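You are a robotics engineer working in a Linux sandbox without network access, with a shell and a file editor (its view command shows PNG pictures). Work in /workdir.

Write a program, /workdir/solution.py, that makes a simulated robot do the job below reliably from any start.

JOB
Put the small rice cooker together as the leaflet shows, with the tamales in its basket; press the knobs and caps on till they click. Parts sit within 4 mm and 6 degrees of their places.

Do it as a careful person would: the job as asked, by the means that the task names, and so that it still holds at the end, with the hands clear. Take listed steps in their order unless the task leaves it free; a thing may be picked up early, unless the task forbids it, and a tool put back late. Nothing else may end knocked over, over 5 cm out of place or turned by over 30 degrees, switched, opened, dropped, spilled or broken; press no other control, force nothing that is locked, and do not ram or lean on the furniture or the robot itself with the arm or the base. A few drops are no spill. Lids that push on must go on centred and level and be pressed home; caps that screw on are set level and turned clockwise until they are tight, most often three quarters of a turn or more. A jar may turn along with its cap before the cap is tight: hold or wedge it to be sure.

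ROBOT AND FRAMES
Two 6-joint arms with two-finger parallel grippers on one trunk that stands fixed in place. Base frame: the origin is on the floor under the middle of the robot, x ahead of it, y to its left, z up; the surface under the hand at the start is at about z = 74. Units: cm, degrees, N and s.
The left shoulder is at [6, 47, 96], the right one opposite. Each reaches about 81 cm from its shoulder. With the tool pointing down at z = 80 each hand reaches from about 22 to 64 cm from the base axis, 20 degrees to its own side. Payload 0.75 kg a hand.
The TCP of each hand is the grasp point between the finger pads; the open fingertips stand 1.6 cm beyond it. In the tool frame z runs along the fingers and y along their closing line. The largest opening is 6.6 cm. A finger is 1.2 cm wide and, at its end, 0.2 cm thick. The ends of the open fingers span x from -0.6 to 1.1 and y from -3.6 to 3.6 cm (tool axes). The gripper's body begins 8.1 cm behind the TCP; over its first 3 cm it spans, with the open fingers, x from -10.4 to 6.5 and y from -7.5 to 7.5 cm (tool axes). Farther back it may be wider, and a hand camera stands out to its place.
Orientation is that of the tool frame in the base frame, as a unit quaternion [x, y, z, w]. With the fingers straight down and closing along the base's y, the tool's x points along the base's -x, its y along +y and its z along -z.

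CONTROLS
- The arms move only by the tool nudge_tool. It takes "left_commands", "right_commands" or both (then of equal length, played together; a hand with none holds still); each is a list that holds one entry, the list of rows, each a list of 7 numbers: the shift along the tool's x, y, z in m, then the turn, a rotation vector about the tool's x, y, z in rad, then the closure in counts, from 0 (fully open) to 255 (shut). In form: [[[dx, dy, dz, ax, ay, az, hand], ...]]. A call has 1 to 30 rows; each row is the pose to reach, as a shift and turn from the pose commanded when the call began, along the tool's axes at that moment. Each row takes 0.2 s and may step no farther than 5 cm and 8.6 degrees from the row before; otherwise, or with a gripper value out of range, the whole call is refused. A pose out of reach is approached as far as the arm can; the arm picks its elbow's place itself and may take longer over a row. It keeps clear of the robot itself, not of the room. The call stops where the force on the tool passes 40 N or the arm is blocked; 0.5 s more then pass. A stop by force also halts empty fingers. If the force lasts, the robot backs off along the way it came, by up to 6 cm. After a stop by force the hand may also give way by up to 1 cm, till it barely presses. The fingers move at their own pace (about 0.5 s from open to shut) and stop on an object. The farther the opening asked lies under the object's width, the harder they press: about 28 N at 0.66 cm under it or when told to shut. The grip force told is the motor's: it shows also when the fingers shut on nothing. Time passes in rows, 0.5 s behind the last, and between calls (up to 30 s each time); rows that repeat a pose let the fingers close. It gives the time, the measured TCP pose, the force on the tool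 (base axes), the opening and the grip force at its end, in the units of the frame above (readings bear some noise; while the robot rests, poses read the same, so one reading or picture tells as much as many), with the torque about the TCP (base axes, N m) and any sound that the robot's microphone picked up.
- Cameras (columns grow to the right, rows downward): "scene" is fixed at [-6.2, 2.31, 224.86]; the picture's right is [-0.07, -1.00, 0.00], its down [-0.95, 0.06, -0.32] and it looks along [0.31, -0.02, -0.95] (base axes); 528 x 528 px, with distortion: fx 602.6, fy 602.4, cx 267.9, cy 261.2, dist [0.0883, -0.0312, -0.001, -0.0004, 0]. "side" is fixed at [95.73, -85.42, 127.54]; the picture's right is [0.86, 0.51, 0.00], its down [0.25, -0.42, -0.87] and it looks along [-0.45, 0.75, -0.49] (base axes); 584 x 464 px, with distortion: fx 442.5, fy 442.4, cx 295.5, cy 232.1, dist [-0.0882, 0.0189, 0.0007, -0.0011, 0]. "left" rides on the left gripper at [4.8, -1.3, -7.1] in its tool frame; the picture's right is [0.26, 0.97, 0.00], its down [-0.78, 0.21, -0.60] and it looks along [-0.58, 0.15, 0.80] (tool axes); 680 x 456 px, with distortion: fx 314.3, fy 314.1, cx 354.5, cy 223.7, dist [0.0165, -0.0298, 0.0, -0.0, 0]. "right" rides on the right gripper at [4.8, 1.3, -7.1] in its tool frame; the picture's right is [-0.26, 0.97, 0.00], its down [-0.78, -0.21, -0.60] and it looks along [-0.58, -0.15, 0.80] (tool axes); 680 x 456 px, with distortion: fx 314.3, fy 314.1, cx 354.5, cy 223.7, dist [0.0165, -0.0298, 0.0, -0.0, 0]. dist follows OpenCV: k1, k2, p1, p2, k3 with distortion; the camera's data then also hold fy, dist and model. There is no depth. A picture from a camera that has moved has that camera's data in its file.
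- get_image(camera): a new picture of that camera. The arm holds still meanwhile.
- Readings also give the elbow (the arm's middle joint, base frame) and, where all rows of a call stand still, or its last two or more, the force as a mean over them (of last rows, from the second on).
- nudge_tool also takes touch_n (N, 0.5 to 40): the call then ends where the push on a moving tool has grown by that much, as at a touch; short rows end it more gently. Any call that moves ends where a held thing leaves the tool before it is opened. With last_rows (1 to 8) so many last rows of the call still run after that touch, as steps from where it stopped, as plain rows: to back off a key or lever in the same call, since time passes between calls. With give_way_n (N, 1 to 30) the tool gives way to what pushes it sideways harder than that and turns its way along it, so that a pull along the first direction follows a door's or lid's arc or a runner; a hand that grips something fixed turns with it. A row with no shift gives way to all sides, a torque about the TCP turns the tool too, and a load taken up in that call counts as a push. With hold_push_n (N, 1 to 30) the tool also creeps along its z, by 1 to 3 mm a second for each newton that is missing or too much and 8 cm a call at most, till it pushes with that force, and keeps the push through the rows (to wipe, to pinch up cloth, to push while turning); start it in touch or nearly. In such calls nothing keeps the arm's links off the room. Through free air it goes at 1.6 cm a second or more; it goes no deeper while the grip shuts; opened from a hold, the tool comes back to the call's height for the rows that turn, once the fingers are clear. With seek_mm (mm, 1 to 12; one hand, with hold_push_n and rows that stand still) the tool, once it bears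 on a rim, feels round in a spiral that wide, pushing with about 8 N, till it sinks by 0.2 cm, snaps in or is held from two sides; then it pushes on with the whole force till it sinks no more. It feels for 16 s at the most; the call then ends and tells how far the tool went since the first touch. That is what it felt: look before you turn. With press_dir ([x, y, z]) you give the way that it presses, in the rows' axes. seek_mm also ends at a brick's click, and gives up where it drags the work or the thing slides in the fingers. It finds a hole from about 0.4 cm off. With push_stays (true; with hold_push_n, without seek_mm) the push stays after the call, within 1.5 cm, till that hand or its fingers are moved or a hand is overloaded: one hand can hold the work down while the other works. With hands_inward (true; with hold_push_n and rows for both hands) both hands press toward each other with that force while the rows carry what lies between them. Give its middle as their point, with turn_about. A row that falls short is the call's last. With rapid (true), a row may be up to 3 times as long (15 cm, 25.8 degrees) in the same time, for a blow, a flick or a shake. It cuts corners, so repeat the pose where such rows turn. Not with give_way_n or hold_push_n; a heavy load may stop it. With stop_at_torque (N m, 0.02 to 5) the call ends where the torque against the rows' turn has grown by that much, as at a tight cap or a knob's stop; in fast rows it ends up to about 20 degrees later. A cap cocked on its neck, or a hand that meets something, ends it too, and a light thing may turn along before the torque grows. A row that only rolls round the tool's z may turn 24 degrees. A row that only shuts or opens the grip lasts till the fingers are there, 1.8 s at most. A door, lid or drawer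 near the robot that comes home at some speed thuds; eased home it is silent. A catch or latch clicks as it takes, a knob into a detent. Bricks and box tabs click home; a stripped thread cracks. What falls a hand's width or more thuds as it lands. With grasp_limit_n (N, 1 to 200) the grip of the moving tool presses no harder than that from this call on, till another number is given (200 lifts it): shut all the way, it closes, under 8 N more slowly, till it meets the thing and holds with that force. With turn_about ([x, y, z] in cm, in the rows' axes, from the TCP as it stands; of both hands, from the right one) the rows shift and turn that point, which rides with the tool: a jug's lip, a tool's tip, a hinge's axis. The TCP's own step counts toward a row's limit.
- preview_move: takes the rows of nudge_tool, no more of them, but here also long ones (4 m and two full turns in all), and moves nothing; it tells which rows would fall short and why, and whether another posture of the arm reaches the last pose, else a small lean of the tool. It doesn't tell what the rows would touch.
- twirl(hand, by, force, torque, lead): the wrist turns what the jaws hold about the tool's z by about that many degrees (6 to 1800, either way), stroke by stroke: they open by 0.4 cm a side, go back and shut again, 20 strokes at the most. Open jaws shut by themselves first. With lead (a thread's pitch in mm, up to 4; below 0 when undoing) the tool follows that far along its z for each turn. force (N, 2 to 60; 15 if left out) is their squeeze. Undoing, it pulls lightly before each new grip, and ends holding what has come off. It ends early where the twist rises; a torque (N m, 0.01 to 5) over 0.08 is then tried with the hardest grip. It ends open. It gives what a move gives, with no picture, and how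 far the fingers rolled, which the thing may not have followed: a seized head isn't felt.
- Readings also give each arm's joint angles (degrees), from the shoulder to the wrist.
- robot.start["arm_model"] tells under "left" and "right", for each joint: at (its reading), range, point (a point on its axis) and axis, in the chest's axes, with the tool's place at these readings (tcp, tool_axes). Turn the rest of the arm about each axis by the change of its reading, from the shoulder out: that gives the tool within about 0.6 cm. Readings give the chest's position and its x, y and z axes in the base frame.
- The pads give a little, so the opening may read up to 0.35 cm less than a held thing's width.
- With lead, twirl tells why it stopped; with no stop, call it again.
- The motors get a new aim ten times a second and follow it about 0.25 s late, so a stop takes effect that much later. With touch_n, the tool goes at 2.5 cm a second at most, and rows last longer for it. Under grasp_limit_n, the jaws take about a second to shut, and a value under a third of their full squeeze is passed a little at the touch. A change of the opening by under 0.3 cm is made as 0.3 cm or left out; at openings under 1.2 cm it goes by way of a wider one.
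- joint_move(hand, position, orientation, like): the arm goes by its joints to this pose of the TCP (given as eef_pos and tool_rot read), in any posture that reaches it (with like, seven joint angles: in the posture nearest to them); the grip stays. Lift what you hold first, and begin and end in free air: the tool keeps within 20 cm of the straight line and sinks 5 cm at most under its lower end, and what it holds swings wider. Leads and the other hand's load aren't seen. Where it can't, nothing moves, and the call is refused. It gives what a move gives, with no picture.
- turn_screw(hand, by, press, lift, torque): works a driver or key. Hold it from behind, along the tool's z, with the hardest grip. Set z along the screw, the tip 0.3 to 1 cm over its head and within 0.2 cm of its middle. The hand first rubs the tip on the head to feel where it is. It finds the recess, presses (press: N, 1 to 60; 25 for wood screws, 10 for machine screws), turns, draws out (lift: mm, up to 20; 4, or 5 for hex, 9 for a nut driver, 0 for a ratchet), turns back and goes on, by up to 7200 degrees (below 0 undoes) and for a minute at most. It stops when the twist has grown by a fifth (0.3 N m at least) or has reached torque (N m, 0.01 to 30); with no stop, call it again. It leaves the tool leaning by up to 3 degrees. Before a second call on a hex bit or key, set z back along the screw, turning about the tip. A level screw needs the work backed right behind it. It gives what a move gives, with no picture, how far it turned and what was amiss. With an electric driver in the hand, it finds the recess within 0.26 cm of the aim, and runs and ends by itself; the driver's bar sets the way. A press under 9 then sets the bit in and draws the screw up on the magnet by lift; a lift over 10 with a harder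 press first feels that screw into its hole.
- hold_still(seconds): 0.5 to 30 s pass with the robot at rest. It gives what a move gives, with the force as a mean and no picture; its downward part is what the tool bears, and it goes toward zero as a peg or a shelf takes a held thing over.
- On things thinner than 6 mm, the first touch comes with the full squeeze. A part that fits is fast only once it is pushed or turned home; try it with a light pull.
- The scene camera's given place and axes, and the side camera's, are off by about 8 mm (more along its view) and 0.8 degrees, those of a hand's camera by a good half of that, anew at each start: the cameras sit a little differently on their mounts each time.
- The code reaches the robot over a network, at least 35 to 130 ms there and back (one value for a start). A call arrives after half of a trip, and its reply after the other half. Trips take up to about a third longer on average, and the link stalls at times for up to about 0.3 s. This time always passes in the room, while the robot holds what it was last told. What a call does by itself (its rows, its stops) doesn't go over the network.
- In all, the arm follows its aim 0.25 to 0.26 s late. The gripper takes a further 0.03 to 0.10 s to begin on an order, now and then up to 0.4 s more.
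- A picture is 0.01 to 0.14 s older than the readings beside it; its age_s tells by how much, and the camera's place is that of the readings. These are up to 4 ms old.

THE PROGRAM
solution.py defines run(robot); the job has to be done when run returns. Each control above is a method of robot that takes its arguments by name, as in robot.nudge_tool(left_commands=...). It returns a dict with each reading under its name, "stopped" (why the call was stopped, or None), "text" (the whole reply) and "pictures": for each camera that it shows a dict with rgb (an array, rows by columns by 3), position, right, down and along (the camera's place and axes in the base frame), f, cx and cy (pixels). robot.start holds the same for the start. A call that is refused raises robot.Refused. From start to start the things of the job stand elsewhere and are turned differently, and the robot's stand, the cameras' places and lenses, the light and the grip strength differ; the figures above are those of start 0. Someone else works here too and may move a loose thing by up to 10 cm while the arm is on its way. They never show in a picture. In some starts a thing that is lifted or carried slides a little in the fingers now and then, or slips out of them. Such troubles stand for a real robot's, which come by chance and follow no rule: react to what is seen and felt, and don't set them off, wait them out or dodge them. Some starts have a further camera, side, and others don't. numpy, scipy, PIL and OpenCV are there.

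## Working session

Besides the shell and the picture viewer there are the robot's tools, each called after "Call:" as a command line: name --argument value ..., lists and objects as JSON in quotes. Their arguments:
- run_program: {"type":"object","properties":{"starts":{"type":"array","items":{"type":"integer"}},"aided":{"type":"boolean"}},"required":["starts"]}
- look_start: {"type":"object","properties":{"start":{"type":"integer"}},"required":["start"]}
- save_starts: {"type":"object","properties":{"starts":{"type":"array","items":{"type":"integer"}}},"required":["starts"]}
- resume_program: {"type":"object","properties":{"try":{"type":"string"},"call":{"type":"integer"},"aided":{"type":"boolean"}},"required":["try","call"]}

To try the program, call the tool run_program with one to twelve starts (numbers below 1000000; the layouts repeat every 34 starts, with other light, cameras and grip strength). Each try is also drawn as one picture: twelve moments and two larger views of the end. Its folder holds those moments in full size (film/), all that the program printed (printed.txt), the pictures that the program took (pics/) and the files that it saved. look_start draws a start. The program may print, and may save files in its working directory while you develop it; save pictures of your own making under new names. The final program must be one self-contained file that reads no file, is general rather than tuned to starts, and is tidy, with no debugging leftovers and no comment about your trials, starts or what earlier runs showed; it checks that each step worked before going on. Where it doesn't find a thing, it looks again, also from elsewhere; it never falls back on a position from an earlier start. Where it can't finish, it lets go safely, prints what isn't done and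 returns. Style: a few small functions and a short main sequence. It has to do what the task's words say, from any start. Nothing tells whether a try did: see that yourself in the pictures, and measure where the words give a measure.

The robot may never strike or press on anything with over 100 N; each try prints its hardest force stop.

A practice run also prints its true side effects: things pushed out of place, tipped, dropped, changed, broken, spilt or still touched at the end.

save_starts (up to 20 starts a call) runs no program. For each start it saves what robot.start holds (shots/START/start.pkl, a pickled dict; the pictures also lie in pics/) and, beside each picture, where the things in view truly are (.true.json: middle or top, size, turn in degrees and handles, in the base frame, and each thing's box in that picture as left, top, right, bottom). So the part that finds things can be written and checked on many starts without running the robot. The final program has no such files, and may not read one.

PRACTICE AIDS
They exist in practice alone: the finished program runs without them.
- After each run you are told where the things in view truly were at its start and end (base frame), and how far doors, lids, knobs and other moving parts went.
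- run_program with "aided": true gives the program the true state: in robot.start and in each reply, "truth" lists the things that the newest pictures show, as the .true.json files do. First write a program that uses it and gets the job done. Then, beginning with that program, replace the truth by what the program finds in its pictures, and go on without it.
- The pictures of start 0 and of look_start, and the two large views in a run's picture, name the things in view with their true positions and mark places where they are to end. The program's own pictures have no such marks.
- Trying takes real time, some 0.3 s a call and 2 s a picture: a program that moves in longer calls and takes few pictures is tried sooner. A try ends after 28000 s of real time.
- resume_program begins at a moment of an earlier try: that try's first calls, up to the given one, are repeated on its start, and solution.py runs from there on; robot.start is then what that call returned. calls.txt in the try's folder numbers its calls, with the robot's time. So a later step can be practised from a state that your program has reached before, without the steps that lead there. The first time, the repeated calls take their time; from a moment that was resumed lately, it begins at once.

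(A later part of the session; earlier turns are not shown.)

View /workdir/runs/017_start2/d461_over.jpg

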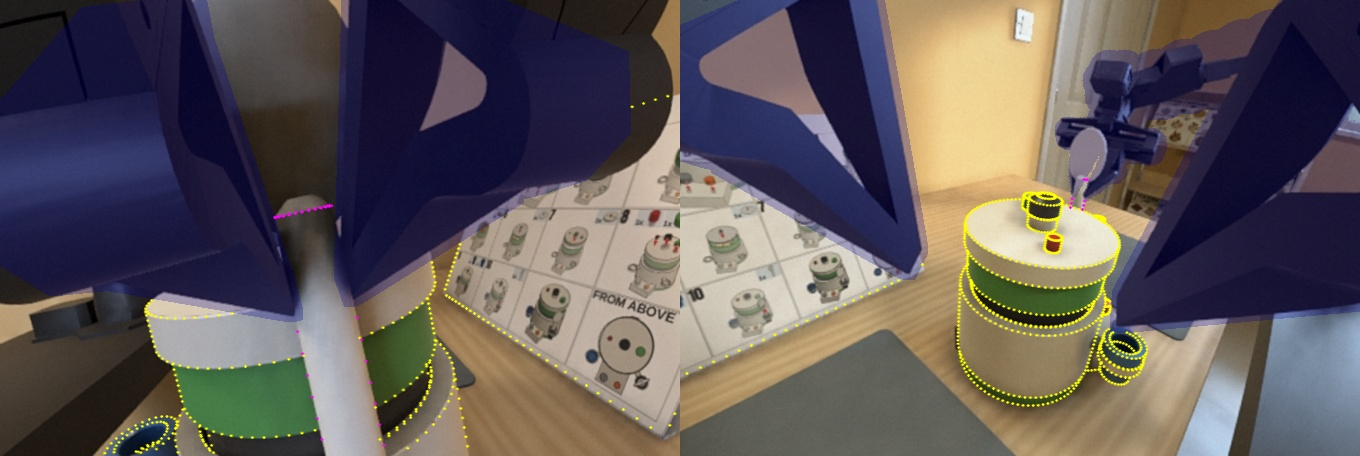

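```bash
cd /workdir && wc -l src/*.py && cat build.py && cat dev/m1.py dev/dbg.py dev/rec.py
```

```text
    80 src/a_geometry.py
   189 src/b_shapes.py
   142 src/c_vision.py
   158 src/d_belief.py
   201 src/e_arm.py
   191 src/f_find.py
   154 src/g_plan.py
   248 src/h_cell.py
   597 src/i_job.py
  1960 total
"""build.py [extra dev files...] -> solution.py ; with -m writes dev/sol.py (module for offline use)"""
import sys,glob
args=sys.argv[1:]; out='/workdir/solution.py'
if args and args[0]=='-m': out='/workdir/dev/sol.py'; args=args[1:]
files=sorted(glob.glob('/workdir/src/*.py'))+['/workdir/dev/'+a for a in args]
open(out,'w').write('\n\n'.join(open(f).read().rstrip('\n')+'\n' for f in files))
def run(robot):
    r=Rec(robot); STATE['robot']=r
    try:
        if RESUME: cell,_=restore(RESUME,r)
        else: cell=Cell(r); cell.survey(); checkpoint(cell)
        assemble(cell)
        for arm in cell.arms: watch(cell,arm)
        [cell.view(a) for a in cell.arms]+[cell.view()]
        print('ALL DONE',[s.name for s in pending(cell,True)])
    except Exception: traceback.print_exc(file=__import__('sys').stdout)
    r.save(); print('\n'*2500)
RESUME=None
NAMES={'small cooker body':'body','small inner pot':'pot','steamer basket':'basket','rice paddle':'paddle'}
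STATE={'robot':None,'n':0,'truth':[]}
def note(*a):
    r=STATE['robot']; print('[%d]'%(len(r.log)-1+STATE.get('base',0) if r else 0),*a)
def dbg_draw(view,things,focus):
    im=view.rgb[:,:,::-1].copy(); im[view.free==0]=im[view.free==0]//4*3+np.uint8([40,0,0])
    for t in things:
        _,px,n,w=view.outline(t,things)
        for p,ww in zip(px,w): cv2.circle(im,tuple(np.int32(p*16)),12,(255,0,255) if t is focus else (0,255,255),-1,cv2.LINE_AA,4)
    return im[::-1,::-1]
def true_of(thing):
    L=STATE['robot'].log; c=apply(thing.pose,(0,0,KINDS[thing.name].height/2 if thing.name!='inner lid' else 2.6))
    for n,k,o,t in L[::-1]:
        m=[x for x in o.get('truth') or [] if NAMES.get(x['name'],x['name'])==thing.name]
        if m:
            x=min(m,key=lambda x:np.linalg.norm(c-x['centre'])); p=np.array(x['centre'])
            if thing.name=='body': p=p+turn(EZ,x['yaw'])@[.15,2.7,0]
            return p,c,x
    return None,c,None
def check(tag,cell,part,share,views,step=None):
    p,c,x=true_of(part); s=''
    if step:
        L=inv(seat(cell.things,step))@part.pose; _,_,t,y=misfit(part,seat(cell.things,step)); s+=' off %s t%.1f y%.1f'%(L[:3,3],t,y)
    if p is not None and (views or tag=='final'):
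        ref=cell.named(step.base if step else 'body')[0]; pb,cb,xb=true_of(ref)
        if pb is not None: s+=' | err %s T%.0f'%(((c-cb)-(p-pb))@cell.named('body')[0].pose[:3,:3],x['tilt'])+(' dy%.0f'%wrap(heading(part.pose[:3,0])-x['yaw']-heading(cell.named('body')[0].pose[:3,0])+true_of(cell.named('body')[0])[2]['yaw'],180) if KINDS[part.name].period else '')+(' z%.1f'%(x['foot_top_z'][0]-xb['foot_top_z'][0]) if step else '')
    if part.parent and not isinstance(part.parent,Thing):
        w=twist_between(frame(PAD),part.parent.local); s+=' hand %s %s'%(w[:3],np.degrees(w[3:]).round(1))
    note(tag,part.name,'%.2f'%share+('/%.2f'%tint(views,part,cell.things) if views else ''),s)
    if views:
        STATE['n']=len(STATE['robot'].log)-1+STATE.get('base',0)
        cv2.imwrite('d%03d_%s.jpg'%(STATE['n'],tag),np.hstack([dbg_draw(v,cell.things,part) for v in views if v.rgb.shape[0]==456]))
def checkpoint(cell,extra=None):
    name=str(len(cell.robot.log)-1+STATE.get('base',0)); r=cell.robot; cell.robot=None; keep=[a.reply for a in cell.arms]
    for a in cell.arms: a.robot=None; a.reply={k:v for k,v in a.reply.items() if k!='pictures'}
    import io
    class P(pickle.Pickler):
        def persistent_id(s,o):
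            if isinstance(o,type) and o.__name__ in('Cell','Arm','Joints','Node','Thing','Belief'): return ('c',o.__name__)
            if isinstance(o,Step): return ('t',STEPS.index(o))
            if isinstance(o,type) and o.__name__=='Move': return ('c','Move')
            if isinstance(o,Shape): return ('s',[k for k,v in SHAPES.items() if v is o][0])
    with open('ck_%s.pkl'%name,'wb') as f: P(f).dump((cell,len(r.log)-1+STATE.get('base',0),extra))
    cell.robot=r
    for a in cell.arms: a.robot=r
    note('checkpoint',name,'t=%.0f'%max(a.reply['t'] for a in cell.arms))
def restore(path,robot):
    class U(pickle.Unpickler):
        def persistent_load(s,i): return globals()[i[1]] if i[0]=='c' else STEPS[i[1]] if i[0]=='t' else SHAPES[i[1]]
    cell,STATE['base'],extra=U(open(path,'rb')).load(); cell.robot=robot
    for a in cell.arms: a.robot=robot
    return cell,extra
import pickle, time, traceback
np.set_printoptions(precision=2,suppress=True,linewidth=200)
class Rec:
    def __init__(s,robot):
        s.r=robot; s.start=robot.start; s.Refused=robot.Refused; s.log=[('start',{},robot.start,None)]; s.tag=None
    def __getattr__(s,name):
        def f(**k):
            o=getattr(s.r,name)(**k); s.log.append((name,k,dict(o),s.tag)); return o
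        return f
    def save(s):
        for n,k,o,t in s.log:
            if n!='start' and o.get('pictures'):
                o['pictures']={c:{**p,'rgb':cv2.imencode('.png',p['rgb'])[1]} for c,p in o['pictures'].items()}
        pickle.dump(s.log,open('log.pkl','wb'))
def load_log(path):
    log=pickle.load(open(path,'rb'))
    for n,k,o,t in log:
        if n!='start' and o.get('pictures'):
            for p in o['pictures'].values(): p['rgb']=cv2.imdecode(p['rgb'],1)
    return log
```

```bash
cd /workdir && cat src/a_geometry.py src/b_shapes.py src/c_vision.py
```

```text
"""Assembles the small rice cooker. Units are cm, degrees and N; poses are 4 x 4 matrices."""
import contextlib
import functools
import itertools
from collections import Counter, namedtuple

import cv2
import numpy as np
from scipy.sparse.csgraph import dijkstra
from scipy.spatial.transform import Rotation

# ---------------------------------------------------------------- geometry

EX, EY, EZ = np.eye(3)
TABLE = 74.0


class Trouble(Exception):
    """A step did not work out."""


def unit(v):
    return v / np.maximum(np.linalg.norm(v, axis=-1, keepdims=True), 1e-9)


def frame(position=(0, 0, 0), rotation=np.eye(3)):
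    pose = np.zeros(np.broadcast_shapes(np.shape(position)[:-1], np.shape(rotation)[:-2]) + (4, 4))
    pose[..., :3, :3], pose[..., :3, 3], pose[..., 3, 3] = rotation, position, 1
    return pose


def inv(pose):
    return np.linalg.inv(pose)


def apply(pose, points):
    """The points in the pose's parent frame; a stack of poses gives a stack of results."""
    origin = pose[:3, 3] if pose.ndim == 2 else pose[..., None, :3, 3]
    return np.asarray(points, float) @ np.swapaxes(pose[..., :3, :3], -1, -2) + origin


def turn(axis, degrees):
    """Rotation matrices about a unit axis."""
    a = np.radians(degrees)[..., None, None]
    cross = np.cross(np.eye(3), axis)
    return np.eye(3) + np.sin(a) * cross + (1 - np.cos(a)) * (cross @ cross)


def upright(position, yaw=0.0):
    return frame(position, turn(EZ, yaw))


def angle(a, b):
    return np.degrees(np.arccos(np.clip(np.sum(unit(a) * unit(b), -1), -1, 1)))


def heading(v):
    return np.degrees(np.arctan2(v[..., 1], v[..., 0]))


def wrap(degrees, period=360):
    return (degrees + period / 2) % period - period / 2


def shifted(pose, by):
    return frame(pose[..., :3, 3] + by, pose[..., :3, :3])


def twisted(pose, twist):
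    """The pose after a shift and a turn (rad) about its own origin, both in its parent's axes."""
    return frame(pose[:3, 3] + twist[:3], Rotation.from_rotvec(twist[3:]).as_matrix() @ pose[:3, :3])


def twist_between(a, b):
    return np.r_[b[:3, 3] - a[:3, 3], Rotation.from_matrix(b[:3, :3] @ a[:3, :3].T).as_rotvec()]


def spread(position, degrees):
    """Standard deviations of a twist, from numbers or triples."""
    return np.r_[np.broadcast_to(position, 3), np.radians(np.broadcast_to(degrees, 3))]
# ---------------------------------------------------------------- shapes

class Shape:
    """A union of tubes and boxes, with samples along the edges that a camera can see."""

    def __init__(self):
        self.tubes, self.boxes, self.edges = [], [], np.zeros((0, 12))

    def edge(self, points, tangents, normals, rounding, swing=45, crease=0.5):
        """Edge samples: the surface normal swings by +-swing about `normals`, round `points`."""
        columns = np.broadcast_arrays(points, tangents, normals, [rounding, np.radians(swing), crease])
        self.edges = np.vstack([self.edges, np.hstack(columns)])
        return self

    def line(self, a, b, count, normal, rounding=0.0, swing=0, crease=1):
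        return self.edge(np.linspace(a, b, count + 2)[1:-1], unit(np.subtract(b, a)), normal, rounding, swing, crease)

    def rim(self, radius, z, out, up, rounding=0.08, at=(0, 0), crease=0.5):
        radial = turn(EZ, np.arange(0, 360, 12 if radius < 3 else 4)) @ EX
        points = radial * (radius - out * rounding) + [*at, z - up * rounding]
        return self.edge(points, np.cross(EZ, radial), unit(out * radial + up * EZ), rounding,
                         45 if out and up else 90, crease)

    def tube(self, radius, z0, z1, bore=0, at=(0, 0), rounding=0.08, rims=True):
        self.tubes.append((*at, z0, z1, radius, bore, 0.06 + 0.3 * rounding))
        self.line((*at, z0), (*at, z1), int(np.clip(3 * (z1 - z0), 1, 14)), EX, radius, 180, 0)
        if rims:
            self.rim(radius, z0, 1, -1, rounding, at).rim(radius, z1, 1, 1, rounding, at)
        if rims and bore:
            self.rim(bore, z1, -1, 1, rounding, at)
        return self

    def box(self, centre, half, rounding):
        self.boxes.append((*centre, *half, 0.06 + 0.45 * rounding))
        core = np.array(half) - rounding
        for i, along in enumerate(np.eye(3)):
            u, v = np.roll(along, 1), np.roll(along, 2)
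            for side in (u + v, u - v, v - u, -u - v):
                self.line(centre + (side - along) * core, centre + (side + along) * core, min(int(4 * half[i]) + 1, 14),
                          unit(side), rounding, 45, 0.3 * (rounding < 0.5))
        return self

    def outline(self, eye):
        """Points, tangents, outward normals and weights of the edges that face the eye."""
        p, t, m = self.edges[:, :3], self.edges[:, 3:6], self.edges[:, 6:9]
        rounding, swing, crease = self.edges[:, 9:].T
        sight = eye - p
        sight -= np.sum(sight * t, 1)[:, None] * t
        sine = np.minimum(rounding / (np.linalg.norm(sight, axis=1) + 1e-6), 1)[:, None]
        sight = unit(sight)
        aside = np.sqrt(1 - sine ** 2) * np.cross(t, sight)
        normals = np.array([sine * sight + aside, sine * sight - aside, m])
        weight = 1.0 * (np.sum(normals * m, 2) >= np.cos(swing))
        weight[2] = crease * (np.sum(sight * m, 1) > np.sin(swing))
        k, i = np.nonzero(weight)
        return p[i] + rounding[i, None] * normals[k, i], t[i], normals[k, i], weight[k, i]

    def hides(self, points, eye):
        """Which of the points this shape hides from the eye."""
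        ray = eye - points
        ray[np.abs(ray) < 1e-9] = 1e-9
        hidden = np.zeros(len(points), bool)
        for x, y, z0, z1, radius, bore, slack in self.tubes:
            span = np.sort((np.array([[z0 + slack], [z1 - slack]]) - points[:, 2]) / ray[:, 2], 0).clip(0, 1)
            start, way = points[:, :2] - (x, y), ray[:, :2]
            nearest = np.clip(-np.sum(start * way, 1) / np.sum(way * way, 1), *span)
            r = np.linalg.norm(start + np.array([nearest, *span])[..., None] * way, axis=2)
            hidden |= (span[1] > span[0]) & (r[0] < radius - slack) & (r[1:].max(0) > bore + slack * (bore > 0))
        for box in np.array(self.boxes):
            half = box[3:6] - box[6]
            span = np.sort([(box[:3] - half - points) / ray, (box[:3] + half - points) / ray], 0)
            hidden |= span[0].max(1).clip(0) < span[1].min(1).clip(None, 1)
        return hidden

    def hulls(self):
        """The corner points of each convex piece."""
        ring, corners = turn(EZ, np.arange(0, 360, 20)) @ EX, np.array(list(itertools.product((-1, 1), repeat=3)))
        return ([np.vstack([ring * radius + [x, y, z] for z in (z0, z1)]) for x, y, z0, z1, radius, *_ in self.tubes]
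                + [box[:3] + corners * box[3:6] for box in np.array(self.boxes)])

    def corners(self):
        return np.vstack(self.hulls())

    def skin(self):
        """Centres and radii of small balls along the edges."""
        edges = self.edges[self.edges[:, 9] < 1][::2]
        return edges[:, :3], edges[:, 9]

    def distance(self, points):
        """Signed distance of the points from the shape; narrow bores count as filled."""
        best = np.full(len(points), np.inf)
        gaps = [np.abs(points - box[:3]) - box[3:6] for box in np.array(self.boxes)]
        for x, y, z0, z1, radius, bore, _ in self.tubes:
            r = np.hypot(points[:, 0] - x, points[:, 1] - y)
            across = np.maximum(r - radius, bore - r) if bore > 3 else r - radius
            gaps.append(np.c_[across, np.maximum(z0 - points[:, 2], points[:, 2] - z1)])
        for gap in gaps:
            best = np.minimum(best, np.linalg.norm(gap.clip(0), axis=1) + gap.max(1).clip(None, 0))
        return best


def body_shape():
    """Origin under the axis; x to the right as seen from the console, y to the back."""
    shape = Shape().tube(9.2, 1.7, 11.5, 7.85, rims=False).tube(8.87, 0, 3.3, rims=False)
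    shape.rim(9.19, 11.53, 1, 1, 0.02, crease=0.2).rim(7.86, 11.5, -1, 1, 0.05, crease=0).rim(7.85, 11.35, 1, 1, 0.01)
    shape.rim(9.2, 1.7, 1, -1, 0.3).rim(8.87, 0, 1, -1, 0.05).box((0, -10.5, 2.02), (5.0, 4.5, 2.02), 0.6)
    for x in (-2.6, 2.6):
        shape.tube(0.4, 4.0, 4.9, at=(x, -12.9), rounding=0.05)
    return shape.tube(2.37, 7.25, 8.4, 1.87, (-9.3, -8.4), 0.06).tube(2.06, 7.25, 8.4, 1.57, (9.3, -8.4), 0.06)


def pot_shape():
    shape = Shape().tube(7.55, 0, 9.4, 7.3, rims=False).rim(7.5, 0.05, 1, -1, 0.3).rim(7.44, 9.44, 0, 1, 0.1)
    shape.tubes.append((0, 0, 0, 0.3, 7.5, 0, 0.08))
    return shape


def basket_shape():
    shape = Shape().tube(8.38, 0.82, 5.0, 8.12, rims=False).tube(8.2, 0.6, 1.2, rims=False)
    for y, half in ((2.12, 4.95), (-2.12, 4.95), (6.36, 3.5), (-6.36, 3.5)):
        shape.box((0, y, 1.435), (half, 0.18, 0.235), 0.02)
    return shape.rim(8.38, 0.83, 1, -1).rim(8.245, 5.0, 0, 1, 0.125).rim(8.1, 1.22, -1, 1, 0.01)


def outer_lid_shape():
    shape = Shape().tube(8.94, 0.03, 2.4, rounding=0.15).tube(1.7, 2.4, 4.0, 0.9)
    return shape.tube(1.0, 2.4, 3.6, 0.57, (5.5, 0)).rim(0.5, 2.4, -1, 1, 0.02, (-5.5, 0), 1)


def tamale_shape():
    shape = Shape().box((0, 0, 1.14), (4.0, 1.39, 1.14), 0.74)
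    for corner in np.array(list(itertools.product((-1, 1), repeat=3))):
        tangents = turn(unit(corner), np.arange(0, 180, 15)) @ unit(np.cross(corner, EZ))
        shape.edge(corner * [3.26, 0.65, 0.4] + 1.14 * EZ, tangents, unit(corner), 0.74, 40, 0)
    return shape


def paddle_shape():
    shape = Shape().tube(0.9, 0, 10.2)
    shape.boxes += [(0, 0, 13.3, 2.4, 0.3, 1.9, 0.15), (0, 0, 13.3, 1.3, 0.3, 3.55, 0.15)]
    radial = turn(EY, np.arange(-150, 151, 7.5)) @ EZ
    outward = unit(radial / [2.6, 1, 3.7])
    for face in (EY, -EY):
        shape.edge(radial * [2.55, 0, 3.65] + 13.3 * EZ + 0.25 * face, np.cross(EY, outward), unit(outward + face), 0.05)
    return shape


def leaflet_shape():
    """The sheet, with the room that its stand takes behind it."""
    shape, corners = Shape(), np.array([(0, -21.1, 0), (0, 21.1, 0), (0, 21.1, 30), (0, -21.1, 30)])
    shape.boxes.append((7, 0, 15, 7, 22.3, 15, 0.15))
    for a, b in zip(corners, np.roll(corners, 1, 0)):
        shape.line(a, b, 30, unit(a + b - 30 * EZ), 0.01, 90, 0)
    return shape


def finger_edges(opening):
    """The sharp edges of both fingers in the tool frame."""
    shape, tip, heel = Shape(), (0.88, 0, 1.64), (-0.12, 0, 1.64)
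    for side in (1, -1):
        for a, b, count in ((tip, heel, 6), (heel, (-2.12, 0.55, -4), 20), ((0.88, 0.2, 1.64), (1.72, 1.97, -2.5), 20)):
            a, b = (np.add(p, opening / 2 * EY) * [1, side, 1] for p in (a, b))
            shape.line(a, b, count, unit([4.8, 0, -7.1] - a))
    return shape


def finger_hulls(opening):
    """Corner points of the convex pieces of both fingers in the tool frame."""
    blade = [(x, y, 1.64) for x in (-0.12, 0.88) for y in (0, 0.2)]
    blade += [(1.95, 0.5, -3.6), (1.9, 2.35, -3.3), (-2.55, 0.65, -5.2), (-2.55, 2.5, -5.2)]
    knuckle = [(x, y, z) for y in (0.55, 2.5) for x, z in ((1.9, -3.4), (2.4, -4.2), (2.45, -5), (1.9, -5.6), (-2.5, -5.2))]
    return [np.add(piece, opening / 2 * EY) * [1, side, 1] for side in (1, -1) for piece in (blade, knuckle)]


SHAPES = {
    "body": body_shape(), "pot": pot_shape(), "basket": basket_shape(), "outer lid": outer_lid_shape(),
    "inner lid": Shape().tube(8.42, 0.77, 0.98, rounding=0.05).tube(0.8, 1.0, 4.2).tube(0.53, 4.2, 5.2),
    "drip cup": Shape().tube(2.29, 3.18, 4.8, 1.65).tube(1.68, 0, 3.18),
    "paddle holder": Shape().tube(1.99, 4.45, 6.1, 1.13).tube(1.42, 0, 4.45),
    "float valve": Shape().tube(0.79, 1.22, 2.7).tube(0.4, 0, 1.22, rounding=0.04),
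    "lid knob": Shape().tube(1.9, 0, 1.79).rim(1.05, 2.2, 1, 1, 0.02),
    "vent cap": Shape().tube(1.45, 0, 1.7, rounding=0.12),
    "timer knob": Shape().tube(1.35, 0, 1.8, rounding=0.12),
    "button cap": Shape().tube(1.05, 0, 1.6, rounding=0.12),
    "tamale": tamale_shape(), "paddle": paddle_shape(), "leaflet": leaflet_shape(),
    "paddle socket": Shape().tube(1.5, 0, 3.45, 0.92), "valve socket": Shape().tube(1.02, 0, 1.0, 0.45),
}
# ---------------------------------------------------------------- pictures

GAMMA = 2.2
WOOD = (188, 154, 114)
BLUER = np.float32([-0.15, -0.32, 0.94])


def table_grid(cell, low=(22, -68), high=(84, 68)):
    x, y = np.meshgrid(np.arange(low[0], high[0], cell), np.arange(low[1], high[1], cell))
    return np.dstack([x, y, np.full_like(x, TABLE + 0.2, float)])


def sample(image, pixels):
    flat = np.float32(pixels).reshape(len(pixels), -1, 2)
    values = cv2.remap(image, flat, None, cv2.INTER_LINEAR, borderMode=cv2.BORDER_REPLICATE)
    return values.reshape(pixels.shape[:-1] + image.shape[2:])


def slopes(rgb):
    """Fine and coarse slopes in linear light, yellow against blue stressed, with gains that even out dark and bright."""
    layers = []
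    for blur, boost in ((0.7, 40), (2.5, 100)):
        tone = cv2.GaussianBlur(np.float32(rgb / 255) ** GAMMA, (0, 0), blur)
        level = cv2.blur(tone.mean(2), (3, 3)) ** (1 / GAMMA) + 0.02
        gain = boost / (level + 0.2) / (GAMMA * level ** (GAMMA - 1))
        tone += 2 * (tone @ BLUER)[..., None] * BLUER
        layers.append([cv2.Sobel(tone, cv2.CV_32F, *order, scale=1 / 8) for order in ((1, 0), (0, 1))] + [gain])
    return layers


def camera_pose(picture):
    axes = np.array([picture["right"], picture["down"], picture["along"]], float).T
    return frame(picture["position"], Rotation.from_matrix(axes).as_matrix())


class View:
    """One picture, with the camera that took it."""

    def __init__(self, picture, camera):
        self.rgb, self.camera, self.pose = picture["rgb"], camera, camera.pose
        self.focal = np.array([picture["f"], picture.get("fy", picture["f"])])
        self.centre = np.array([picture["cx"], picture["cy"]])
        self.dist = np.array(picture.get("dist", np.zeros(5)), float)
        self.free = np.ones(self.rgb.shape[:2], np.uint8)
        self.layers = slopes(self.rgb)

    def without(self, hulls, margin):
        """The picture's free part less the convex hulls of these point sets."""
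        covered = np.zeros_like(self.free)
        for points in hulls:
            if np.all((points - self.pose[:3, 3]) @ self.pose[:3, 2] > -1):
                cv2.fillConvexPoly(covered, cv2.convexHull(np.int32(self.project(points).clip(-3000, 3000))), 1)
        return self.free * (1 - cv2.dilate(covered, np.ones((2 * margin + 1,) * 2, np.uint8)))

    def cover(self, centres, radii):
        """Takes the balls out of the picture's free part."""
        offsets = centres - self.pose[:3, 3]
        depth, distance = offsets @ self.pose[:3, 2], np.linalg.norm(offsets, axis=1)
        ahead = depth > 0.5 * distance
        sizes = (self.focal[0] * radii * distance)[ahead] / depth[ahead] ** 2 + 3
        for pixel, size in zip(self.project(centres[ahead]), sizes):
            cv2.circle(self.free, np.int32(pixel), int(size), 0, -1)

    def fineness(self, thing):
        """How much wider than usual the thing's edges scatter in this picture, because it is near."""
        nearest = np.linalg.norm(apply(thing.pose, thing.shape.corners) - self.pose[:3, 3], axis=1).min()
        return float(np.clip(self.focal[0] / nearest / 22, 1, 2))

    def colours(self):
        """Lightness, redness and blueness of each pixel, as log ratios to those of the wooden table."""
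        pixels = self.project(table_grid(1.5).reshape(-1, 3))
        seen = np.float32(sample(self.rgb, np.vstack([pixels[self.shows(pixels)], self.centre])))
        seen = seen[(seen[:, 2] < 0.78 * seen[:, 0]) & (seen[:, 0] > seen[:, 1]) & (seen[:, 0] > 60)]
        log = np.log((self.rgb + np.float32(8)) / (np.median(np.vstack([seen, WOOD]), 0) + 8))
        return np.float32(np.dstack([log.mean(2), log[..., 0] - log[..., 1], log[..., 2] - log[..., 1]]))

    def project(self, points):
        local = (points - self.pose[:3, 3]) @ self.pose[:3, :3]
        xy = local[..., :2] / np.maximum(local[..., 2:], 0.05)
        x, y = xy[..., :1], xy[..., 1:]
        k1, k2, p1, p2, k3 = self.dist
        r2 = np.minimum(x * x + y * y, 2.2)
        xy = xy * (1 + r2 * (k1 + r2 * (k2 + r2 * k3)) + 2 * p1 * y + 2 * p2 * x) + r2 * [p2, p1]
        return xy * self.focal + self.centre

    def shows(self, pixels):
        size = np.array(self.free.shape[::-1])
        cell = np.clip(pixels, 0, size - 1).astype(int)
        return np.all((pixels > 2) & (pixels < size - 3), -1) & (self.free[cell[..., 1], cell[..., 0]] > 0)

    def edginess(self, pixels, normals, coarse=False):
        """Strength (0..1) of an edge across the normals at pixels (samples, places, 2), and the raw slope."""
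        gx, gy, gain = (sample(layer, pixels) for layer in self.layers[int(coarse)])
        nx, ny = normals[:, None, :1], normals[:, None, 1:]
        across = np.linalg.norm(gx * nx + gy * ny, axis=2)
        excess = ((across - 1.5 * np.linalg.norm(gy * nx - gx * ny, axis=2)) * gain - 0.15).clip(0)
        return excess / (excess + 1.2), across

    def outline(self, thing, others):
        """Points, pixels, outward pixel normals and weights of the thing's visible edges."""
        eye, pose = self.pose[:3, 3], thing.pose
        points, tangents, normals, weight = thing.shape.outline(apply(inv(pose), eye))
        points, ahead, outward = (apply(pose, points + 0.02 * d) for d in (0, tangents, normals))
        pixels = self.project(points)
        keep = self.shows(pixels)
        for other in [thing] + [other for other in others if other is not thing]:
            if keep.any():
                local = inv(other.pose)
                keep[keep] = ~other.shape.hides(apply(local, points[keep]), apply(local, eye))
        points, pixels = points[keep], pixels[keep]
        across = unit(self.project(ahead[keep]) - pixels)[:, ::-1] * [1, -1]
        across *= np.where(np.sum(across * (self.project(outward[keep]) - pixels), 1) < 0, -1, 1)[:, None]
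        return points, pixels, across, weight[keep]

    def peaks(self, pixels, normals, reach):
        """Offsets and strengths of the picture's edges along each normal."""
        steps = np.arange(-np.ceil(reach) - 1, np.ceil(reach) + 2)
        strength, slope = self.edginess(pixels[:, None] + steps[:, None] * normals[:, None], normals)
        before, here, after = slope[:, :-2], slope[:, 1:-1], slope[:, 2:]
        peak = (here > before) & (here >= after)
        offsets = steps[1:-1] + peak * 0.5 * (after - before) / np.maximum(2 * here - before - after, 1e-6)
        return offsets, strength[:, 1:-1] * peak

    def support(self, thing, others, reach=1.5):
        """The share of the thing's visible outline that lies on edges, and how much outline there is."""
        _, pixels, normals, weight = self.outline(thing, others)
        if len(pixels) < 4:
            return 0.0, 0.0
        reach *= self.fineness(thing)
        offsets, strength = self.peaks(pixels, normals, reach)
        return weight @ (strength * (np.abs(offsets) < reach)).max(1) / weight.sum(), weight.sum()

    def best_shift(self, pixels, normals, weight, reach):
        """The shift in pixels that lays an outline best on the picture's edges."""
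        pick = np.linspace(0, len(pixels) - 1, min(len(pixels), 200)).astype(int)
        steps = np.linspace(-reach, reach, 51)
        shifts = np.stack(np.meshgrid(steps, steps), -1).reshape(-1, 2)
        places = pixels[pick, None] + shifts
        strength = np.where(self.shows(places), self.edginess(places, normals[pick], reach > 25)[0], 0.15)
        score = cv2.GaussianBlur((weight[pick] @ strength).reshape(51, 51), (0, 0), 1.0).ravel()
        return shifts[np.argmax(score * (1 - 0.15 * np.sum(shifts ** 2, 1) / reach ** 2))]
```

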